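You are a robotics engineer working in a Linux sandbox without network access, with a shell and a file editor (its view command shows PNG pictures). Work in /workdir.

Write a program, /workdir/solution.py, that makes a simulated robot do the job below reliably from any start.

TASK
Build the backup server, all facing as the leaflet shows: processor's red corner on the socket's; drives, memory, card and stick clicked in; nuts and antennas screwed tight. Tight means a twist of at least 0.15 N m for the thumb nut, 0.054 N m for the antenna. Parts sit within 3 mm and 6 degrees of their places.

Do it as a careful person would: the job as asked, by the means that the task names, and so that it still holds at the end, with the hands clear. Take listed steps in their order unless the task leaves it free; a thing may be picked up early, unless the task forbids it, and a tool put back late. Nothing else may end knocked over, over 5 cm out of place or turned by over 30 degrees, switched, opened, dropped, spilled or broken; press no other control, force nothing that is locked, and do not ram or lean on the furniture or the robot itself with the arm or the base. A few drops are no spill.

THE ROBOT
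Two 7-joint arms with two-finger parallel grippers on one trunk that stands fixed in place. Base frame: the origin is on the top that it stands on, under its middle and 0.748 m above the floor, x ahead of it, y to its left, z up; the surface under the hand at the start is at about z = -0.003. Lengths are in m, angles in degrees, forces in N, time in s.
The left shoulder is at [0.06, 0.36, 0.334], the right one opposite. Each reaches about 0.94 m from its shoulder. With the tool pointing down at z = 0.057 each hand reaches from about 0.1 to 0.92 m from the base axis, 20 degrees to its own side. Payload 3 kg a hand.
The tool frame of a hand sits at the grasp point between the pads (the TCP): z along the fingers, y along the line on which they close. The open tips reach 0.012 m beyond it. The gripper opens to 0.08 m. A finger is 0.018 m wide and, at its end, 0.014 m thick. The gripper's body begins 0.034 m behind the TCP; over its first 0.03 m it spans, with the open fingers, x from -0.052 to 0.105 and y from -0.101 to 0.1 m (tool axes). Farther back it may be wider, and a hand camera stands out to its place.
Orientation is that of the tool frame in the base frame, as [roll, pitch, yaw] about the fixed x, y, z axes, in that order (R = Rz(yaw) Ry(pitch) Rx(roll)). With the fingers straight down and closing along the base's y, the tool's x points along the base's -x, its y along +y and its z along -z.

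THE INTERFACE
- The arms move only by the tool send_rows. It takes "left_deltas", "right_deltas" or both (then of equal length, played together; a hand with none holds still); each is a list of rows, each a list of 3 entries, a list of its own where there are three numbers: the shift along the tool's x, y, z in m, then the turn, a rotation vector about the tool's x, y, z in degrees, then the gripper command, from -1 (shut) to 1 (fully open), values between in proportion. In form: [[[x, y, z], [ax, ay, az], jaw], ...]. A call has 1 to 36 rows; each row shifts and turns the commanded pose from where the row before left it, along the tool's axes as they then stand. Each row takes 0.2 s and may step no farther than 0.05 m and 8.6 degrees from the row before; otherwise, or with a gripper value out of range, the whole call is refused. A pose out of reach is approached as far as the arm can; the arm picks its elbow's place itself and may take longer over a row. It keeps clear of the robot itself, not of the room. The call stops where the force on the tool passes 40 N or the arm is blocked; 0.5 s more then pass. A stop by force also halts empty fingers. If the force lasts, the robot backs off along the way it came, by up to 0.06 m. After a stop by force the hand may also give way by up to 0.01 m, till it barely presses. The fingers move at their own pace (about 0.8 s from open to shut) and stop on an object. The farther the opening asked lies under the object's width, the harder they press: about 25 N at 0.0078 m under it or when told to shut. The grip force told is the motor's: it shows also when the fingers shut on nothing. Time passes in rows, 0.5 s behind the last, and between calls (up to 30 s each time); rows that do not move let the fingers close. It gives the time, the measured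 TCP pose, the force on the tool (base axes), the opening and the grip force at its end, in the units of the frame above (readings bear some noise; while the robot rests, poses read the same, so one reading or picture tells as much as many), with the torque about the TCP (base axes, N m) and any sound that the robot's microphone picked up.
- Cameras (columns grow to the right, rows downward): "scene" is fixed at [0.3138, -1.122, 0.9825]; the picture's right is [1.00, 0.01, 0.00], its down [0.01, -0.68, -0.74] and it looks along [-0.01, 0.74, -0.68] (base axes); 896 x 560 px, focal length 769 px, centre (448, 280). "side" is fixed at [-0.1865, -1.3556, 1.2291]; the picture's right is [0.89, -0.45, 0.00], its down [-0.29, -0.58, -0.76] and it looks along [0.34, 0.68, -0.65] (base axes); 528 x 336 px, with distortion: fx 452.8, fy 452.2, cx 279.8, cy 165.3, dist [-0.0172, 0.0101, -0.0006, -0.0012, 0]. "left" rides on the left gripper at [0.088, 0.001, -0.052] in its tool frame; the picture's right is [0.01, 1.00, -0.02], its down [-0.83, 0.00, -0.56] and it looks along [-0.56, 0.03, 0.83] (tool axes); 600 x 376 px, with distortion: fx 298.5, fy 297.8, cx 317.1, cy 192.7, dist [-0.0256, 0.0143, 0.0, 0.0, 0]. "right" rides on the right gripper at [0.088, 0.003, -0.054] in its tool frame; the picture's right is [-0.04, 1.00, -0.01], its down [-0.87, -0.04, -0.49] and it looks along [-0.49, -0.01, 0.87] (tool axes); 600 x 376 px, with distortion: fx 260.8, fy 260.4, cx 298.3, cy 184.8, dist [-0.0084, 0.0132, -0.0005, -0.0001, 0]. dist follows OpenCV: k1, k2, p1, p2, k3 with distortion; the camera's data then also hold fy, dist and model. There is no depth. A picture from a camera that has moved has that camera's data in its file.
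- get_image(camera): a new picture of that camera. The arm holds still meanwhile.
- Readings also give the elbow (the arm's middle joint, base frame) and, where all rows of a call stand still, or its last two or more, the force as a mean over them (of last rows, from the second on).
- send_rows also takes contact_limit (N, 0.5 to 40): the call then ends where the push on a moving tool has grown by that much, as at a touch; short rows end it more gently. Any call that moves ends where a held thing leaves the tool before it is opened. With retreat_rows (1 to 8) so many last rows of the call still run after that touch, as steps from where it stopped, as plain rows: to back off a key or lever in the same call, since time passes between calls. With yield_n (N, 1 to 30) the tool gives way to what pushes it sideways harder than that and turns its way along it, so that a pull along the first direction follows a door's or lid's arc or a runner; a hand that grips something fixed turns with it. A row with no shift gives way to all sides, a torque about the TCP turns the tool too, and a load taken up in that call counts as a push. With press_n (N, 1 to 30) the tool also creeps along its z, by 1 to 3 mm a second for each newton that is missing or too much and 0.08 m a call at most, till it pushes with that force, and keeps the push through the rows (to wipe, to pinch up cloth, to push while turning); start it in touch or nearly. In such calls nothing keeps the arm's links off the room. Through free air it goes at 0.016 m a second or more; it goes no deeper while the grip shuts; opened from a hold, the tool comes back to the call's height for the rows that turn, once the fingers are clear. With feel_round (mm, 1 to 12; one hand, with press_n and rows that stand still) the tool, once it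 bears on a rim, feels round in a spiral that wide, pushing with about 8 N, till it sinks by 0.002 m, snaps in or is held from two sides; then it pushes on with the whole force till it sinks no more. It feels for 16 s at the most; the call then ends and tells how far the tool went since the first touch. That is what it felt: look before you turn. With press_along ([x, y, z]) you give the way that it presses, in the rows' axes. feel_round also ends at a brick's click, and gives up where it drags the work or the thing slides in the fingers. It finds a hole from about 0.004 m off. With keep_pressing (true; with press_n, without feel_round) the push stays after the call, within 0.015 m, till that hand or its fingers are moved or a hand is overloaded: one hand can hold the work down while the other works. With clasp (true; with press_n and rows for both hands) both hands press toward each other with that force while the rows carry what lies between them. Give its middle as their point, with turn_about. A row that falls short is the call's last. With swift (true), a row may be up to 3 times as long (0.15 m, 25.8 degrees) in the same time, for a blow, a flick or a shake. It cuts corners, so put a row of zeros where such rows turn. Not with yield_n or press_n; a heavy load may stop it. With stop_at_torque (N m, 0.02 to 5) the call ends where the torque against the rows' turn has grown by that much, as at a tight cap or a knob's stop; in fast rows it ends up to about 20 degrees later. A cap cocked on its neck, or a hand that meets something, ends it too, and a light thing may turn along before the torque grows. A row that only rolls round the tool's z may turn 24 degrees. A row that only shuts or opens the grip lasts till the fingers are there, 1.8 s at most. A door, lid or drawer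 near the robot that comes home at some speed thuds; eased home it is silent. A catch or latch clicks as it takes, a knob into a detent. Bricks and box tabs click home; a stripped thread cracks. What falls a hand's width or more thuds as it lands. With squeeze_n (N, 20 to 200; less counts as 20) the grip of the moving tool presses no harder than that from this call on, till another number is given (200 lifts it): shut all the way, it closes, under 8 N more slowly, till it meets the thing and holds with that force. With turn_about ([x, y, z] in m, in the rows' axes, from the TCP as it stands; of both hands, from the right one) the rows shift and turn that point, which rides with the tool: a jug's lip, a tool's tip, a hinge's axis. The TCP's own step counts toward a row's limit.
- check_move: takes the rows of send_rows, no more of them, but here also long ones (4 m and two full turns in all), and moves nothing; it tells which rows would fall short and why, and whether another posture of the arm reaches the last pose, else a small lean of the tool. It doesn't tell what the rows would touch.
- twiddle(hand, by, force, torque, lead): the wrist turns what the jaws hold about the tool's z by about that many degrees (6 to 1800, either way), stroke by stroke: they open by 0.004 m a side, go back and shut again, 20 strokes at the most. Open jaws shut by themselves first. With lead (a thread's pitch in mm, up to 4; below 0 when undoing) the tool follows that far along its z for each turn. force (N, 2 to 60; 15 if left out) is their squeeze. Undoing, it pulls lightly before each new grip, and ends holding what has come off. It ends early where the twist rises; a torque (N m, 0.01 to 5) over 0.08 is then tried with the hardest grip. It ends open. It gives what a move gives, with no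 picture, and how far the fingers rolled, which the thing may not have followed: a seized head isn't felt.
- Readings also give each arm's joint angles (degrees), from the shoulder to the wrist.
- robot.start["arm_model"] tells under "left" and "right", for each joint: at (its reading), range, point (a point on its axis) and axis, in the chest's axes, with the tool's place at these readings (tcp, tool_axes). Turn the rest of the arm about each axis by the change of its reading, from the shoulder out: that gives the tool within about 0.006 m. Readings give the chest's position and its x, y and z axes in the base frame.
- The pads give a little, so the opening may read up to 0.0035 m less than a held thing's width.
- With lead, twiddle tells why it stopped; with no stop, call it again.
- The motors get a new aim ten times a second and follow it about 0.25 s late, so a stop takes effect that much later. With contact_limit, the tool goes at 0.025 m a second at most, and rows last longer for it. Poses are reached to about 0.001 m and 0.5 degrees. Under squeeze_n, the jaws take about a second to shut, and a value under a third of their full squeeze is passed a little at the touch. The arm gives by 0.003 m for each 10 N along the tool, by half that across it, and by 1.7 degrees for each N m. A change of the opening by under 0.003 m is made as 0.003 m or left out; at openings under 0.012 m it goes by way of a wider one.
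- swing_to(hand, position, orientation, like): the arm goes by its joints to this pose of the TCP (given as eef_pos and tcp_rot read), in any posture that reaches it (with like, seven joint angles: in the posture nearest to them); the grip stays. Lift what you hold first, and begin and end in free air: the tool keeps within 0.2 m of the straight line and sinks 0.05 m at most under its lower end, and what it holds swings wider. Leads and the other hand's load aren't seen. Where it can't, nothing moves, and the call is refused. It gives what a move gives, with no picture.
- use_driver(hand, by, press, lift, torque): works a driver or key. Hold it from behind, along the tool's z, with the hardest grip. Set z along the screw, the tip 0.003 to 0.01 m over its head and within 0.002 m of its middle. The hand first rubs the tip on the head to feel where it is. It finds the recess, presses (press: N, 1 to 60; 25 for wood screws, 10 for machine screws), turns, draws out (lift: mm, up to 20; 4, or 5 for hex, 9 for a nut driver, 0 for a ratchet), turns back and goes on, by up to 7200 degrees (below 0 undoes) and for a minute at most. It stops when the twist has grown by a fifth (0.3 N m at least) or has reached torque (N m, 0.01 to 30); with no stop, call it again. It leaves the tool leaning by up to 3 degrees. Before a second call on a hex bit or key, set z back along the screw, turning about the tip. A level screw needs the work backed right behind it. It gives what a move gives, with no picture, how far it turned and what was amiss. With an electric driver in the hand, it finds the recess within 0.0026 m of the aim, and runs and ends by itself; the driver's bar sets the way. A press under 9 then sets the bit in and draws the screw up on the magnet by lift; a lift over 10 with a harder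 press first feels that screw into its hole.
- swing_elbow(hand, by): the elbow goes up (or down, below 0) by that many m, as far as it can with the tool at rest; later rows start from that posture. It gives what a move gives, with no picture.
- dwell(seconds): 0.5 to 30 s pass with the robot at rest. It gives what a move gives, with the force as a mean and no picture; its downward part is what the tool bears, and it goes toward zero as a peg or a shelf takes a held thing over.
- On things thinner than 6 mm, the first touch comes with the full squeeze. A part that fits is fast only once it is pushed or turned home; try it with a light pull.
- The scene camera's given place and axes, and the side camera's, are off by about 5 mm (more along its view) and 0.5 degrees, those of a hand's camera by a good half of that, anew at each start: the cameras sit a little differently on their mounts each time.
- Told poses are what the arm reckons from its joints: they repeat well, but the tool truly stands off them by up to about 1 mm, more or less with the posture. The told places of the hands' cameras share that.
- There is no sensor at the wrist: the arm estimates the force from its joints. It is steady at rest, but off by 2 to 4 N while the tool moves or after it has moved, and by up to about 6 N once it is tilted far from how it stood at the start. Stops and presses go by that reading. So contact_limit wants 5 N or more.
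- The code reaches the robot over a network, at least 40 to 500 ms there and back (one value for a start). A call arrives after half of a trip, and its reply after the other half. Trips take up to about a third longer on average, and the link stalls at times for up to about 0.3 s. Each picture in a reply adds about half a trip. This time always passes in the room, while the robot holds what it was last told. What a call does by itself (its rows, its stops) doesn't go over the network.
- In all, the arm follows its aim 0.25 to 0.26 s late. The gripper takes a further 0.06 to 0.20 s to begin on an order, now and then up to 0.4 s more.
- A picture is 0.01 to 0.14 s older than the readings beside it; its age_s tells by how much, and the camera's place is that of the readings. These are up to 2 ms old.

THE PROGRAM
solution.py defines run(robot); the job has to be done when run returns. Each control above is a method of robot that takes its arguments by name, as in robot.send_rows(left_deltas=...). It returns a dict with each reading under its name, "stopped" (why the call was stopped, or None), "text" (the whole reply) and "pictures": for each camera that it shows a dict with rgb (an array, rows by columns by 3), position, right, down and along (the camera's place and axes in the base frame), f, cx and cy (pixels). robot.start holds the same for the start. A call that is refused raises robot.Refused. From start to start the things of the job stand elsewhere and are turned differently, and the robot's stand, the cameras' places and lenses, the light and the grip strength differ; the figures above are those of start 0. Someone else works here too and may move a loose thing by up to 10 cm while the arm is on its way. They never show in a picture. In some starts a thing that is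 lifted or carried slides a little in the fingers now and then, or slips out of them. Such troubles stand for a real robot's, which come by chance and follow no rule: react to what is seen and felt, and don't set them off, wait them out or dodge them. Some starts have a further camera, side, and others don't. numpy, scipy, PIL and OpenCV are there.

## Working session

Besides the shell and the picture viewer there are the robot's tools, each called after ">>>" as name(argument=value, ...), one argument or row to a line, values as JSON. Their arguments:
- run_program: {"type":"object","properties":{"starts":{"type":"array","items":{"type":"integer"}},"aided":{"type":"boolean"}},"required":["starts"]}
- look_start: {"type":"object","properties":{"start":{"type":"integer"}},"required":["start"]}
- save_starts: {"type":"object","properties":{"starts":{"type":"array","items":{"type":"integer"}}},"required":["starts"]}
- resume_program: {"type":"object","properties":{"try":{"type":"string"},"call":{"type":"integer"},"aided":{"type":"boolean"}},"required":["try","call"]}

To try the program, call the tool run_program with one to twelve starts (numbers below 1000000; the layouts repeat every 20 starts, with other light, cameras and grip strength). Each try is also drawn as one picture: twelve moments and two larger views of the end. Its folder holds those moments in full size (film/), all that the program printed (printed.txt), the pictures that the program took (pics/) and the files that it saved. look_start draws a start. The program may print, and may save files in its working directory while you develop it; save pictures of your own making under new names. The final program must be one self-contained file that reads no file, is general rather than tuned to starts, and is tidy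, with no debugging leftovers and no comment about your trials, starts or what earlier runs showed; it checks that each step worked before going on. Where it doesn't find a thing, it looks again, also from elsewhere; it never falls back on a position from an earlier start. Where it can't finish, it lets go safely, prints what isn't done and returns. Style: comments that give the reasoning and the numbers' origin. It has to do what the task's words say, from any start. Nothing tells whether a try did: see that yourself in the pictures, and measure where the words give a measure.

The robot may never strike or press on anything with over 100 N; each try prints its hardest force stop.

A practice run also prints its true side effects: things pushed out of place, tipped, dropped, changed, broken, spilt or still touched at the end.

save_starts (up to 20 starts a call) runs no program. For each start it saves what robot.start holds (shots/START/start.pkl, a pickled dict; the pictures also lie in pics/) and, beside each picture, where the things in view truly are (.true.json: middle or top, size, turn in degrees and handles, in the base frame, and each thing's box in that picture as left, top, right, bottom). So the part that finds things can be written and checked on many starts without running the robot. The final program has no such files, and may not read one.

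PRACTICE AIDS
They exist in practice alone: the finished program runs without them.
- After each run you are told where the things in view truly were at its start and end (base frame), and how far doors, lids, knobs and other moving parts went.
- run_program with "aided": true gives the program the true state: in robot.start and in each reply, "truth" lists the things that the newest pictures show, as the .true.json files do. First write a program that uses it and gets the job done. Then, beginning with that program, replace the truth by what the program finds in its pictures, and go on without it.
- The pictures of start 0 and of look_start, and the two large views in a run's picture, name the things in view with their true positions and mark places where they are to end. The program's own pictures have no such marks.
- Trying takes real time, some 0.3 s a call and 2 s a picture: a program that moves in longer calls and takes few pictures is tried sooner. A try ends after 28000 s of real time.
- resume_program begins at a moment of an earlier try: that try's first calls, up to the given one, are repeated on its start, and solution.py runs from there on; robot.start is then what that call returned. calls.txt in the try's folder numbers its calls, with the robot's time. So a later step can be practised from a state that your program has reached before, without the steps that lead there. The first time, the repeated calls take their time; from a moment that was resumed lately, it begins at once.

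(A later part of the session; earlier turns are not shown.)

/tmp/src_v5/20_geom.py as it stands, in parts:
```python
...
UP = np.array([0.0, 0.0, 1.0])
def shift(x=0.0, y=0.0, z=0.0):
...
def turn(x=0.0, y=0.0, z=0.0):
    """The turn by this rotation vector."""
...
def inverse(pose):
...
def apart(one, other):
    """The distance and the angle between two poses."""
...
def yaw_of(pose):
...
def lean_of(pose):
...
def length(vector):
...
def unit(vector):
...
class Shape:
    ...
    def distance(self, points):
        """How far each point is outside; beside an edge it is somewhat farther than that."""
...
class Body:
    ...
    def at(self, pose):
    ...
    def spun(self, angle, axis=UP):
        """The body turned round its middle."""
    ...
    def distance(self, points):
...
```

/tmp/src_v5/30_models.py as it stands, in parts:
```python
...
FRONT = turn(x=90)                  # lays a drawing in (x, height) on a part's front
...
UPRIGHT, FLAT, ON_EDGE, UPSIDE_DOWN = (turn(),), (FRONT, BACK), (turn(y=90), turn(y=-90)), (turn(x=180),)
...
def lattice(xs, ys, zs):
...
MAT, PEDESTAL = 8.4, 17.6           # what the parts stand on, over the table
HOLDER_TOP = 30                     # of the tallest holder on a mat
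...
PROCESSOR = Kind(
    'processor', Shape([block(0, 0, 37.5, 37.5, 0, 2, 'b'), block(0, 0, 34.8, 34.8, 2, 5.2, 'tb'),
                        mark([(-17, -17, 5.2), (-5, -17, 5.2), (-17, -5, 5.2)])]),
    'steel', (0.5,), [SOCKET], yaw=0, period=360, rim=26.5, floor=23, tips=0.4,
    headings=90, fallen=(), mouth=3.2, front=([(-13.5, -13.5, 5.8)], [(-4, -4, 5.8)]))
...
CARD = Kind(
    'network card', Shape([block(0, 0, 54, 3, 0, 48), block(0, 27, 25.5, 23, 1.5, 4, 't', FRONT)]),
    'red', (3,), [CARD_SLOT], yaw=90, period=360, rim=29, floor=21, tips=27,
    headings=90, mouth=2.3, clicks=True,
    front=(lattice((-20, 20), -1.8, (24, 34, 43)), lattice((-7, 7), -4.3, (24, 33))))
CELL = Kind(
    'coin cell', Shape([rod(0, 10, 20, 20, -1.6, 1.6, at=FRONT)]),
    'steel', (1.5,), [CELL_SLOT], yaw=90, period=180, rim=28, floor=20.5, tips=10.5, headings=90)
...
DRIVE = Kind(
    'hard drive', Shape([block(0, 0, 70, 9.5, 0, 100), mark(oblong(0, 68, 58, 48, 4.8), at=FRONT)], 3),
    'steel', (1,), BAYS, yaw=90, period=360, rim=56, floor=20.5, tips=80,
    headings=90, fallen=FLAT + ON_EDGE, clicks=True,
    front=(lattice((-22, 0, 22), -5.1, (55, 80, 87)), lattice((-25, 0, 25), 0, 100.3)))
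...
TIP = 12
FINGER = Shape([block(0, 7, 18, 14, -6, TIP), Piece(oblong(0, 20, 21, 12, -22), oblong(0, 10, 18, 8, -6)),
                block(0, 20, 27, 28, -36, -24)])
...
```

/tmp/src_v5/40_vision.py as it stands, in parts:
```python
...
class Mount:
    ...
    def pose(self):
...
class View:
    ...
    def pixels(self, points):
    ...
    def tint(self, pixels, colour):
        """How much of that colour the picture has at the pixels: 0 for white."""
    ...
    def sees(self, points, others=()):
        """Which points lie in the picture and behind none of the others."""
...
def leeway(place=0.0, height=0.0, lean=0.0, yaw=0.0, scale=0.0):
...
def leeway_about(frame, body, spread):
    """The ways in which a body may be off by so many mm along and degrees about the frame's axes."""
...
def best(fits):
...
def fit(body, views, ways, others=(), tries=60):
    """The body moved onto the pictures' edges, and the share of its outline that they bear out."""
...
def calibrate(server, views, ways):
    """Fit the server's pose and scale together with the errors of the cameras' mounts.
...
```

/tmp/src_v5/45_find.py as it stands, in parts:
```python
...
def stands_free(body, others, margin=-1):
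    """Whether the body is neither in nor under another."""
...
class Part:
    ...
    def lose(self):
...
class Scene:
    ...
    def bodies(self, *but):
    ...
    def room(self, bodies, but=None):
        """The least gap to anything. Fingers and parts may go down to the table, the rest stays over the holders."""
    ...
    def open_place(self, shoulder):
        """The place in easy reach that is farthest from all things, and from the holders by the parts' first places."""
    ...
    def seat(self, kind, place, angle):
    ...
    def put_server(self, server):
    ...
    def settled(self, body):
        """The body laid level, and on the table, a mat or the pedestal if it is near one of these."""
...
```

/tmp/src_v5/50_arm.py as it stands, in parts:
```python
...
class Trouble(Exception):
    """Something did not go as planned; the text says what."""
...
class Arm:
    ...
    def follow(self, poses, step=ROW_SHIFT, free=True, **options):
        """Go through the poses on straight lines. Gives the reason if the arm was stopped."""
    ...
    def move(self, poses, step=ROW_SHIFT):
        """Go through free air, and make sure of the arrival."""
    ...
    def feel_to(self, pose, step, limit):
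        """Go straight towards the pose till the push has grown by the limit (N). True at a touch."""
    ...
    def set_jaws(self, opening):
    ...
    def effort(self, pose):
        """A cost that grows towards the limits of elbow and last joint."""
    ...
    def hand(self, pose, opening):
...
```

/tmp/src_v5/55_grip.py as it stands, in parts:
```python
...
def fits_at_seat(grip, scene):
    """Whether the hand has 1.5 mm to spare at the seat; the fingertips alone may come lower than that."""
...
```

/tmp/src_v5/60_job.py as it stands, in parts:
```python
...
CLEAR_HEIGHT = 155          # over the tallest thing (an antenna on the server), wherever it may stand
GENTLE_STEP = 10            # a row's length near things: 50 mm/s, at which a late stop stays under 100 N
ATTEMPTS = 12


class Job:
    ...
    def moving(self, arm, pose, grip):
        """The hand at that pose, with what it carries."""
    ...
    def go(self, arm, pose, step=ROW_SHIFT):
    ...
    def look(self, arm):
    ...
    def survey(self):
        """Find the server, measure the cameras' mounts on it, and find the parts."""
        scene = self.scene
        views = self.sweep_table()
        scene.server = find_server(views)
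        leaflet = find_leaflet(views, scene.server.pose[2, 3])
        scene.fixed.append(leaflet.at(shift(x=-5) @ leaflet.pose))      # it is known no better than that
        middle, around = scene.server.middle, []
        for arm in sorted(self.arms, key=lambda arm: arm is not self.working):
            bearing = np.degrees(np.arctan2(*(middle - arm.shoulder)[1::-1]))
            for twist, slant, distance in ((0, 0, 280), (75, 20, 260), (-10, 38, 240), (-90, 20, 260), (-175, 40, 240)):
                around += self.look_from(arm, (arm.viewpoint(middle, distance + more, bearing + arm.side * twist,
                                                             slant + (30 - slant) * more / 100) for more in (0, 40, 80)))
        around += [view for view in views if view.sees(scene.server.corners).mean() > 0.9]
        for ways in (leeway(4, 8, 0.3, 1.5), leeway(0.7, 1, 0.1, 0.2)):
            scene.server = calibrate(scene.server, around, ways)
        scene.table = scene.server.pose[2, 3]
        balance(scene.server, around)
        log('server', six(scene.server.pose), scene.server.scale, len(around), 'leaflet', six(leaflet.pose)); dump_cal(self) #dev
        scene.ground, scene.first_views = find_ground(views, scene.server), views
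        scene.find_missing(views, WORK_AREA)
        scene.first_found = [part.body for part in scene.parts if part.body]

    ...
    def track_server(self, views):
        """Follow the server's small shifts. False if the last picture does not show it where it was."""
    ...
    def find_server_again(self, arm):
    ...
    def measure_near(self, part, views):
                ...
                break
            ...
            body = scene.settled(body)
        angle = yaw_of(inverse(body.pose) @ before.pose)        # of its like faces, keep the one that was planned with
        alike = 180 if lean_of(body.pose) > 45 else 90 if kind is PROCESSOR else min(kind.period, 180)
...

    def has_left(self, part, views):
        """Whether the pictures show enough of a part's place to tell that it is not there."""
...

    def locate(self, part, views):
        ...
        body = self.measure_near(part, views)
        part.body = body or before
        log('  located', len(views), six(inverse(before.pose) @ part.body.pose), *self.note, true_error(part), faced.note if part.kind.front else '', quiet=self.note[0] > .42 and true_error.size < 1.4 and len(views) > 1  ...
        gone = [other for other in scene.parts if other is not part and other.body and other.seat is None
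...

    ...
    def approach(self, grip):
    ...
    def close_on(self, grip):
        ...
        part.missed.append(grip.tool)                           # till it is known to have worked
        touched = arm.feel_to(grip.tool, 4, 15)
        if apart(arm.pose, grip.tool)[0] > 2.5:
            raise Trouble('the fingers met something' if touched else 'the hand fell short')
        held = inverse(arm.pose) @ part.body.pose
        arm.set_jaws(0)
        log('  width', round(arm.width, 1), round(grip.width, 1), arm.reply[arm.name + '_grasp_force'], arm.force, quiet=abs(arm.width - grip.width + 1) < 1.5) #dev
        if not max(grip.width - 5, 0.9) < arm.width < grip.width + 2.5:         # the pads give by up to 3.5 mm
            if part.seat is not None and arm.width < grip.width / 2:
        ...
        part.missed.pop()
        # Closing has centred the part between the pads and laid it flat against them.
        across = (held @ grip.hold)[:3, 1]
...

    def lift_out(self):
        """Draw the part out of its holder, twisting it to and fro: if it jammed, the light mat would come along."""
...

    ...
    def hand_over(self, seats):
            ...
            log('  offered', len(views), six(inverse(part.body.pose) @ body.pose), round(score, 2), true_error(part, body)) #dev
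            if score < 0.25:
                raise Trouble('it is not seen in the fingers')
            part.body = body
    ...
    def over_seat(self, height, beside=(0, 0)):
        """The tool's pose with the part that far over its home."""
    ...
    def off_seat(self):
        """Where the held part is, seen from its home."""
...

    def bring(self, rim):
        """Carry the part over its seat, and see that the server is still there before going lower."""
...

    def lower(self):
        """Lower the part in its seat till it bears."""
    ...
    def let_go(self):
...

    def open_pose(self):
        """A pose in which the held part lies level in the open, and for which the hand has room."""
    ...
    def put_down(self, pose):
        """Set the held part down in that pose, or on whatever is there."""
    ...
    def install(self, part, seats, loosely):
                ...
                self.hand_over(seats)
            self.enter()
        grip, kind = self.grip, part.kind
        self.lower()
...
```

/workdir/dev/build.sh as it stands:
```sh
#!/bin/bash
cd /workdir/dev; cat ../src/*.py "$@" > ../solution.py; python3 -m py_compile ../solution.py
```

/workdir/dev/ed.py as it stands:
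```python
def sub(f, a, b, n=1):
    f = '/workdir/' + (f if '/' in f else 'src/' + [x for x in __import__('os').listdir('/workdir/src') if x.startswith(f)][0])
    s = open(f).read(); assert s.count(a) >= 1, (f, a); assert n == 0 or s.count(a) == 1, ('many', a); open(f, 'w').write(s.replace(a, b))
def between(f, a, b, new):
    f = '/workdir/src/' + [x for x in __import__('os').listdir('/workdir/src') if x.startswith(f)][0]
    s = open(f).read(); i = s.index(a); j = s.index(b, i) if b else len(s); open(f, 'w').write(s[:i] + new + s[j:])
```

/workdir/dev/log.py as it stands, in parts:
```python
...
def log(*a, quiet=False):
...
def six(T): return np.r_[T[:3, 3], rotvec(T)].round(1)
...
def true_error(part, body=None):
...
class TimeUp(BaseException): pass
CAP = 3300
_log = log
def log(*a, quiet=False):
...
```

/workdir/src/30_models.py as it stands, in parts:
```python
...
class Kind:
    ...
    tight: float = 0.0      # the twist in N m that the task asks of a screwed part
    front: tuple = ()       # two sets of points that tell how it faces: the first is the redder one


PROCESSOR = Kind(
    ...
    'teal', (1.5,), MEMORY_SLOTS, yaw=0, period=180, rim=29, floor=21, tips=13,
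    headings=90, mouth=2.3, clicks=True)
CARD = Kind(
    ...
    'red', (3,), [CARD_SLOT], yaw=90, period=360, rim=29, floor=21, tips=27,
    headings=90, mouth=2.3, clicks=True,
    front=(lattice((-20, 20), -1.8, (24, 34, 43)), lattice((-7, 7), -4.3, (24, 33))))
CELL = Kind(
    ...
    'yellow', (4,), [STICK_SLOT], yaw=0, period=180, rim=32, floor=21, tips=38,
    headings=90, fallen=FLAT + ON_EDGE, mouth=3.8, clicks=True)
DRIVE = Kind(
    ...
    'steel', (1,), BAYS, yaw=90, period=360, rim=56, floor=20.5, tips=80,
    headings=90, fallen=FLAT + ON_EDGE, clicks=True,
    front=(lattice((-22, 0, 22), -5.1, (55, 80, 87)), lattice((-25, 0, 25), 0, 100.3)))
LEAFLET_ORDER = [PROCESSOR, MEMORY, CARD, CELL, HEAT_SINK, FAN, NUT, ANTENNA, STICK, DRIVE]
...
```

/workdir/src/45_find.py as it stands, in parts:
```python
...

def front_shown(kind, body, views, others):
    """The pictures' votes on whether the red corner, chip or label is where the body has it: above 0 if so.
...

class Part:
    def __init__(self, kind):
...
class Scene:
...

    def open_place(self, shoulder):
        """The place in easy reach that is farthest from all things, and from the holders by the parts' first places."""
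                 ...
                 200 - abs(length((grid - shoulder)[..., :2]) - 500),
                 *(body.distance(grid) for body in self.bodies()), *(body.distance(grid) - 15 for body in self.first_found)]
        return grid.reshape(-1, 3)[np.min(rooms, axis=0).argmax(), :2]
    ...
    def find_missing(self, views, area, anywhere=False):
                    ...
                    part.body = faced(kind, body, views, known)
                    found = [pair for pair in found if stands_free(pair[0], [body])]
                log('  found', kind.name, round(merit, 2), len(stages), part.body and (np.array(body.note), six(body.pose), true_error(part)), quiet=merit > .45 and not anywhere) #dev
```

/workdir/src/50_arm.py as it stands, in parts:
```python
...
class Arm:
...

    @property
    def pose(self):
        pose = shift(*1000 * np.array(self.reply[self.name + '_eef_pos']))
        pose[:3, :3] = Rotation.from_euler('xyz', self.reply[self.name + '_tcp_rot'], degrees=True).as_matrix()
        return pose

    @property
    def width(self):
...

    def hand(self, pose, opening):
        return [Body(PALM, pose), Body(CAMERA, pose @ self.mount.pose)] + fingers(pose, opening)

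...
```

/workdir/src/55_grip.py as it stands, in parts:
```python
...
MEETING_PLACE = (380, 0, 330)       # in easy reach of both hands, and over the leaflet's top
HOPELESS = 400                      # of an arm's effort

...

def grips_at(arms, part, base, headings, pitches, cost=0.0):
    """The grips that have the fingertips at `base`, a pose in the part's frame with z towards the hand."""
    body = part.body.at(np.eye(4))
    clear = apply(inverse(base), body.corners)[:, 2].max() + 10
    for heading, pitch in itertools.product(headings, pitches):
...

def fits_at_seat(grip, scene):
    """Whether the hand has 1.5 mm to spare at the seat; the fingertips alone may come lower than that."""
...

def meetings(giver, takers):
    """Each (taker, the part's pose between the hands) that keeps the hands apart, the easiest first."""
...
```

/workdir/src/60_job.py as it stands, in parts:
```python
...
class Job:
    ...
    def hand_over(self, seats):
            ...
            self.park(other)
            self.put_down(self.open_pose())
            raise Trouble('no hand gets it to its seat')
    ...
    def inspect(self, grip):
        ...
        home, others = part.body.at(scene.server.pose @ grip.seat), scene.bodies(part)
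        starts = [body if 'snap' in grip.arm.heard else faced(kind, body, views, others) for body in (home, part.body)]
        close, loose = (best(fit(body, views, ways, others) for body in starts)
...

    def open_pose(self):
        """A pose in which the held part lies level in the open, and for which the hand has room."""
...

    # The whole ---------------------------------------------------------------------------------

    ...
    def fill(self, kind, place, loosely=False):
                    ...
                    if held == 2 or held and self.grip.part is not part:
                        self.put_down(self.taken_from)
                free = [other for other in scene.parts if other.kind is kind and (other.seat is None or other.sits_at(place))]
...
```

```bash
cd /workdir && cat > /tmp/e.py <<'E'
exec(open('/workdir/dev/ed.py').read())
# calibration rounds
sub('60',"        for ways in (leeway(4, 8, 0.3, 1.5), leeway(0.7, 1, 0.1, 0.2)):\n            scene.server = calibrate(scene.server, around, ways)",
"        # A picture that is first laid on the wrong edges comes right once the others have shown the mounts' errors.\n        for ways in (leeway(4, 8, 0.3, 1.5), leeway(4, 4, 0.2, 1), leeway(2, 2, 0.1, 0.4)):\n            scene.server = calibrate(scene.server, around, ways)")
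# duplicates
sub('45',"found = [pair for pair in found if stands_free(pair[0], [body])]","found = [pair for pair in found if stands_free(pair[0], [body], 3)]")
# ends
sub('30',"    front: tuple = ()       # two sets of points that tell how it faces: the first is the redder one\n",
"    front: tuple = ()       # two sets of points that tell how it faces: the first is the redder one\n    ends: tuple = ()        # two heights that tell which way up it is: its faces are redder at the first\n")
sub('30',"    headings=90, mouth=2.3, clicks=True)","    headings=90, mouth=2.3, clicks=True, ends=(2.5, 29.5))")
sub('30',"    headings=90, mouth=2.3, clicks=True,\n","    headings=90, mouth=2.3, clicks=True, ends=(45.5, 2.5),\n")
sub('30',"mouth=3.8, clicks=True)","mouth=3.8, clicks=True, ends=(45, 6.5))")
sub('30',"fallen=FLAT + ON_EDGE, clicks=True,\n","fallen=FLAT + ON_EDGE, clicks=True, ends=(64, 36),\n")
between('45',"def front_shown","class Part",'''def redder(body, spots, normal, views, others):
    """For each picture of a face: a weight for how well it shows, and how much redder the first spots are."""
    for view in views:
        weight = min(280 * unit(view.eye - body.middle) @ body.pose[:3, :3] @ normal / length(view.eye - body.middle), 1)
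        if weight > 0.15:
            red, plain = (view.tint(view.pixels(points[None]), 'red')[0, view.sees(points, [body, *others])]
                          for points in map(body.world, spots))
            if len(red) and len(plain):
                yield weight, np.median(red) - np.median(plain)


def front_shown(kind, body, views, others):
    """The pictures' votes on whether the red corner, chip or label is where the body has it: above 0 if so.

    A near picture from straight ahead gives some 0.3 either way, one from aside or afar less.
    """
    normal, halfway = (UP, 0.25) if kind is PROCESSOR else (FRONT[:3, 2], 0.6)
    return sum(weight * np.clip(more - halfway, -0.4, 0.4) for weight, more in redder(body, kind.front, normal, views, others))


def seems_reversed(kind, body, views, others):
    """Whether the contacts, plug or label show at the other end. A drive's plain back says nothing."""
    votes = 0.0
    for side in (-1, 1):
        spots = [lattice(kind.shape.high[0] * np.linspace(-0.5, 0.5, 5), side * (kind.shape.high[1] + 0.3), height)
                 for height in kind.ends]
        votes += sum(weight * more for weight, more in redder(body, spots, (0, side, 0), views, others) if abs(more) > 0.3)
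    seems_reversed.note = round(float(votes), 2) #dev
    return votes < 0


def likenesses(kind, body, end_for_end=False):
    """The body in each of its turns that leave its outline as it is."""
    middle = shift(*kind.shape.middle[2] * body.scale * UP)
    return [body.at(body.pose @ middle @ turn(y=180 * end_for_end) @ turn(z=angle) @ inverse(middle))
            for angle in range(0, 360, 90 if kind is PROCESSOR else min(kind.period, 180))]


def faced(kind, body, views, others):
    """The body turned so that it faces as the pictures show it. Only what has fallen can be the other way up."""
    turned = likenesses(kind, body, bool(kind.ends) and lean_of(body.pose) > 20 and seems_reversed(kind, body, views, others))
    if kind.front: faced.note = [round(float(front_shown(kind, one, views, others)), 2) for one in turned] #dev
    return max(turned, key=lambda one: front_shown(kind, one, views, others)) if kind.front else turned[0]


''')
between('60',"        angle = yaw_of(inverse(body.pose) @ before.pose) ","    def has_left",'''        alike = likenesses(kind, body) + likenesses(kind, body, kind in (CARD, DRIVE, CELL))
        return faced(kind, min(alike, key=lambda one: apart(one.pose, before.pose)[1]), views, others)  # as planned, if in doubt

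''')
# close_on
between('60',"        touched = arm.feel_to(grip.tool, 4, 15)","        held = inverse(arm.pose)",'''        arm.feel_to(grip.tool, 4, 15)
        short, back = (arm.pose - grip.tool)[:3, 3], unit((grip.hover - grip.tool)[:3, 3])
        if length(np.cross(short, back)) > 2.5 or short @ back > max(2.5, 0.4 * grip.overlap):
            raise Trouble('the fingers do not get round it')
        if short @ back > 1.5:                                  # one stands on a holder or a mat's edge
            arm.follow([shift(*0.7 * back) @ arm.pose], 2)
''')
sub('55',"    def hand(self, pose, opening):\n","    @property\n    def overlap(self):\n        \"\"\"How far the fingers reach down the part.\"\"\"\n        return length(self.lift) - HOVER\n\n    def hand(self, pose, opening):\n")
sub('55',"[:, 2].max() + 10","[:, 2].max() + HOVER")
sub('55',"HOPELESS = 400 ","HOVER = 10                          # of the fingertips over a part, before they go down\nHOPELESS = 400 ")
# bring / enter
between('60',"    def bring(self, rim):","    def lower(self):",'''    def follow_slide(self, view):
        """See whether the held part has slid down or swivelled between the pads, and if so allow for it."""
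        grip, body, tool = self.grip, self.grip.part.body, self.grip.arm.pose
        if grip.part.kind in (PROCESSOR, CELL) or grip.part.kind.clicks and grip.width < 12:
            return                                              # too little shows; that is left to touch
        view.load, pads = [], tool @ shift(z=TIP - min(grip.overlap, 18) / 2)
        still = fit(body, [view], leeway_about(pads, body, (0.4,) * 6), [self.scene.server])[1]
        slid, score = best(fit(lower, [view], leeway_about(pads, lower, (1, 0.4, 2, 0.3, 5, 0.3)), [self.scene.server], 150)
                           for lower in (body.at(shift(z=-down) @ body.pose) for down in (1, 5, 9, 13)))
        log('  held', round(still, 2), round(score, 2), six(inverse(body.pose) @ slid.pose), true_error(grip.part), quiet=score < still + .12 and true_error.size < 2) #dev
        if score > max(still + 0.15, 0.5):
            grip.part.body, grip.hold = slid, between_pads(inverse(slid.pose) @ tool, grip.hold)
            if not fits_at_seat(grip, self.scene):
                raise Trouble('it has slid too far')
        view.load = [grip.part.body]

    def bring(self, rim):
        """Carry the part over its seat, and see that both are still as they were before going lower."""
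        arm, views = self.grip.arm, []
        for height, step in ((CLEAR_HEIGHT - self.grip.seat[2, 3], 3 * GENTLE_STEP), (rim + SLIDE + 4, GENTLE_STEP)):
            self.go(arm, self.over_seat(height), step)
            views.append(self.look(arm))
            self.follow_slide(views[-1])
            if not self.track_server(views):
                before = self.scene.server.pose
                self.find_server_again(arm)
                if apart(before, self.scene.server.pose).max() > 3:
                    raise Trouble('the server is not where it was')
                self.go(arm, self.over_seat(height), step)

    def enter(self, tries):
        """Get the part into the mouth of its seat. False if it has not gone in at so many tries.

        The play is some 0.3 mm a side, and camera and arm are good to 0.5 mm. So the part is set down
        lightly, and where it bears on the rim it is lifted and set down a little beside, in the order
        of a sunflower's seeds. Nothing is dragged over the rim.
        """
        grip, arm, kind = self.grip, self.grip.arm, self.grip.part.kind
        rim = expected = (kind.rim - kind.floor) * self.scene.server.scale
        self.bring(rim)
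        seed, height, probes, depth = 0, rim + SLIDE, [], 0.55 * kind.mouth
        notes = [] #dev
        for count in range(tries):
            beside = 0.45 * np.sqrt(seed) * np.array([np.cos(2.4 * count), np.sin(2.4 * count)])
            if probes and min(probes)[0] < rim - depth:         # as the rim has turned out, that one was in
                beside, probes = min(probes)[1:], []
            arm.move([shift(z=max(height, rim) + 4 - self.off_seat()[2, 3]) @ arm.pose,
                      self.over_seat(max(height, rim) + 4, beside)], 4)
            arm.feel_to(self.over_seat(rim - min(kind.mouth + 0.8, 4.5), beside), 1.6, 14)
            height = self.off_seat()[2, 3]
            notes.append(np.r_[self.off_seat()[:2, 3], height - expected].round(1)) #dev
            if height < rim - depth or 'snap' in arm.heard:
                log('  entered', len(notes), *notes[:-1][:2], notes[-1], quiet=len(notes) < 3) #dev
                grip.hold = shift(*self.off_seat()[:2, 3], rim - expected) @ grip.hold
                grip.part.seat, grip.part.turned = grip.seat, 0
                return True
            probes.append((height, *beside))
            seed = 0 if height > rim + 1.5 else seed + 1
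            rim = max(rim, height)                              # the part may have slid down in the fingers
        log('  not entered', *notes[:4], true_error(grip.part, grip.part.body.at(arm.pose @ inverse(grip.hold)))) #dev
        return False

''')
sub('60',"ATTEMPTS = 12\n","SLIDE = 13                  # a part may hang that much lower than it was taken, and still be held\nATTEMPTS = 12\n")
sub('60',"            self.enter()\n","            if not (self.enter(13) or self.enter(32)):          # these cover 1.6 and 2.5 mm around the aim\n                raise Trouble('it does not enter its seat')\n")
between('60',"        held = inverse(arm.pose) @ part.body.pose\n","        arm.set_jaws(0)\n","        hold = between_pads(inverse(part.body.pose) @ arm.pose, grip.hold)\n")
between('60',"        # Closing has centred the part","    def lift_out","        grip.hold, grip.width, self.grip, arm.heard = hold, arm.width, grip, ''\n\n")
sub('55',"def grips_at(",'''def between_pads(hold, planned):
    """The hold once the pads have centred the part and laid it flat against them, as in the planned one."""
    off = inverse(hold) @ planned
    return hold @ inverse(shift(y=-off[1, 3]) @ turn(*np.degrees(np.cross(off[:3, 1], [0, 1, 0]))))


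def grips_at(''')
# hand-over: which way round
sub('60',"            part.body = body\n            self.approach(taker)","""            part.body = faced(part.kind, body, views, scene.other_hand)     # the side on which it lay shows only now
            if apart(part.body.pose, body.pose)[1] > 45:
                turned = inverse(part.body.pose) @ body.pose
                giver.hold, giver.lift = turned @ giver.hold, turned[:3, :3] @ giver.lift
                self.taken_from = self.taken_from @ inverse(turned)
                raise Trouble('it is the other way round')
            self.approach(taker)""")
# inspect
between('60',"        if score < 0.25:\n            part.lose()","    def open_pose",'''        is_home = length(off) < 2.5 and angle < (6 if kind.clicks else 4.5)     # a plate leans by its slot's play
        cocked = kind.clicks and abs(seen.pose[2, 0]) * kind.shape.high[0] > 1.5    # one end rides on the rim
        if score < 0.25:
            part.lose()
        elif not cocked and (is_home or (kind.clicks or kind.tight) and length(off[:2]) < 3 and angle < 20):
            part.seat = grip.seat @ shift(z=max(off[2], 0))
            scene.put_server(scene.server)
            return is_home
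        else:
            part.body, part.seat = seen, None       # it is lifted and set in anew
        return False

''')
E
python3 /tmp/e.py && grep -n "def fill" -A26 src/60_job.py | head -5
```

```text
690:    def fill(self, kind, place, loosely=False):
691-        """Get a part of that kind home at the place. The one nearest to the robot goes first, while there is room."""
692-        scene, part, held = self.scene, None, 0
693-        seats = [scene.seat(kind, place, angle) for angle in range(0, 360, kind.period)]
694-        for attempt in range(ATTEMPTS):
```

```bash
cd /workdir && cat > /tmp/e.py <<'E'
exec(open('/workdir/dev/ed.py').read())
between('55',"def fits_at_seat","def meetings",'''def fits_at_seat(grip, scene, spare=1.5):
    """Whether the hand has so many mm to spare at the seat; the fingertips alone may come 1.5 mm lower."""
    hand = grip.hand(scene.server.pose @ grip.seat, grip.width + 5)
    return scene.room([one.at(shift(z=1.5 * (one.shape is FINGER)) @ one.pose) for one in hand], grip.part) > spare


''')
sub('60',"""            if not fits_at_seat(grip, self.scene):
                raise Trouble('it has slid too far')
""","""            if not fits_at_seat(grip, self.scene, 0):
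                self.put_down()
                raise Trouble('it has slid too far')
""")
sub('60',"around the aim\n                raise Trouble(","around the aim\n                self.put_down()\n                raise Trouble(")
sub('60',"cocked = kind.clicks and abs(seen.pose[2, 0]) * kind.shape.high[0] > 1.5    # one end rides on the rim","cocked = kind.clicks and not snapped and abs(seen.pose[2, 0]) * kind.shape.high[0] > 1.5    # an end rides on the rim")
sub('60',"""        starts = [body if 'snap' in grip.arm.heard else faced""","""        snapped = 'snap' in grip.arm.heard                      # which it does only if it faces the right way
        starts = [body if snapped else faced""")
between('60',"    def open_pose(self):","    # The whole --",'''    def put_down(self):
        """Set the held part down level in the open, turned so that the hand has room."""
        scene, grip, arm = self.scene, self.grip, self.grip.arm
        body = scene.settled(grip.part.body.at(self.taken_from))
        body = body.at(shift(*scene.open_place(arm.shoulder, grip.part) - body.middle[:2], scene.table - body.bottom) @ body.pose)
        log('  open place', body.middle.round()) #dev
        tool = min((body.spun(angle).pose @ grip.hold for angle in range(0, 360, 30)), key=lambda tool: arm.effort(tool)
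                   - 10 * scene.room(self.moving(arm, shift(z=MAT) @ tool, grip), grip.part))
        self.go(arm, shift(z=HOLDER_TOP + 5) @ tool, 2 * GENTLE_STEP)
        arm.feel_to(shift(z=-2) @ tool, 2, 10)
        self.let_go()

''')
sub('60',"self.put_down(self.open_pose())","self.put_down()")
sub('60',"self.put_down(self.taken_from)","self.put_down()",0)
sub('45',"def open_place(self, shoulder):","def open_place(self, shoulder, but):")
sub('45',"*(body.distance(grid) for body in self.bodies()),","*(body.distance(grid) for body in self.bodies(but)),")
E
python3 /tmp/e.py && sed -i 's/^CAP = 3300/CAP = 3000/' dev/log.py && cat dev/dry.py | head -30; cat dev/scenes.py
```

```text
def _dry(self, kind, place):
    scene = self.scene; seats = [scene.seat(kind, place, a) for a in range(0, 360, kind.period)]
    for attempt in range(len(kind.places)):
        part = min((o for o in scene.parts if o.kind is kind and not o.home), key=lambda o: (o.passed_over, o.body.middle[0] if o.body else 0))
        if part.body is None: raise Trouble('missing')
        n = REC.n
        try:
            for k in range(2):
                g = self.choose(part, seats)
                log('PLAN', kind.name, part.body.middle[:2].round(), g.note, g.arm.name[0], 'w%d lean%d along%d' % (g.width, round(180 - lean_of(g.tool)), round(g.hold[0, 3])), 'calls', REC.n - n, 'HANDOVER' * (g.seat is None), 'r%d' % length(g.arm.wrist(scene.server.pose @ g.seat @ g.hold)) if kind.tight and g.seat is not None else '', quiet=g.note[0] < 70 and REC.n - n < 8 and g.seat is not None)
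                part.seat = g.seat if g.seat is not None else seats[0]; scene.put_server(scene.server)
                if not kind.tight or g.screws: break
            part.home = True
            return
        except Trouble as t: log('PLAN FAIL', kind.name, part.body.middle[:2].round(), t, REC.n - n)
    part.seat = seats[0]; part.home = True; scene.put_server(scene.server)
Job.fill = _dry
exec(open('/workdir/dev/lib.py').read())
def _one(s):
    views,mounts,T=load(survey_run(s),cal=True); B=load.server
    return dict(server=(B.pose,B.scale),leaf=find_leaflet(views[2:9]+views[14:21],B.pose[2,3]).pose,mounts=[(mounts[h].told,mounts[h].error) for h in ('left','right')],parts=[(k.name,b.pose) for k,b in true_parts(T,B.scale)])
if not os.path.exists('/workdir/v/scenes.pk'): pickle.dump(pmap(_one,range(20)),open('/workdir/v/scenes.pk','wb'))
SC=pickle.load(open('/workdir/v/scenes.pk','rb'))
def make(s):
    D=SC[s]; job=Job.__new__(Job); job.scene=sc=Scene([np.array([60,360*q,334.]) for q in (1,-1)]); job.working=None; job.grip=None; job.arms=[]
    for nm,(told,err) in zip(('left','right'),D['mounts']):
        a=Arm.__new__(Arm); a.name=nm; a.side=1 if nm=='left' else -1; a.shoulder=np.array([60,360*a.side,334.]); a.mount=Mount(); a.mount.told=told; a.mount.error=err; job.arms.append(a)
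    sc.server=Body(SERVER,*D['server']); S=sc.server.scale; sc.fixed.append(Body(LEAFLET,D['leaf'])); sc.table=sc.server.pose[2,3]
    left=list(D['parts'])
    for p in sc.parts:
        m=[i for i,x in enumerate(left) if x[0]==p.kind.name]
        if m: p.body=Body(p.kind.shape,left.pop(m[0])[1],S)
    return job
```

```bash
cd /workdir && cat >> dev/drop.py <<'E'
_again = Job.look_again
def again_(job, part):
    try: _again(job, part)
    except Trouble:
        part.futile = getattr(part, 'futile', 0) + 1
        if part.futile >= 2: job.scene.parts.remove(part); raise KeyError('futile') from None
        raise
Job.look_again = again_
ATTEMPTS = 9
CAP = 3300
E
bash dev/build.sh rec.py log.py drop.py
```

```text
(no output)
```

>>> run_program(
  starts=[100,102,104,107,110,113,114,117],
  aided=true,
)

```text
start 100: the simulator could not run this start; take another

start 102: the simulator could not run this start; take another

start 104: the simulator could not run this start; take another

start 107: the simulator could not run this start; take another

start 110: the simulator could not run this start; take another

start 113: the simulator could not run this start; take another

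start 114: the simulator could not run this start; take another

start 117: the simulator could not run this start; take another
```

```bash
cd /workdir; df -h /workdir /tmp | cat; du -sh runs; ls runs | tail -3; free -m | head -2
```

```text
Filesystem      Size  Used Avail Use% Mounted on
/dev/vda        252G  5.3G   76G   7% /
/dev/vda        252G  5.3G   76G   7% /
3.1G	runs
033_start92
033_start95
033_start96
               total        used        free      shared  buff/cache   available
Mem:            3984         398        3058          13         782        3586
```

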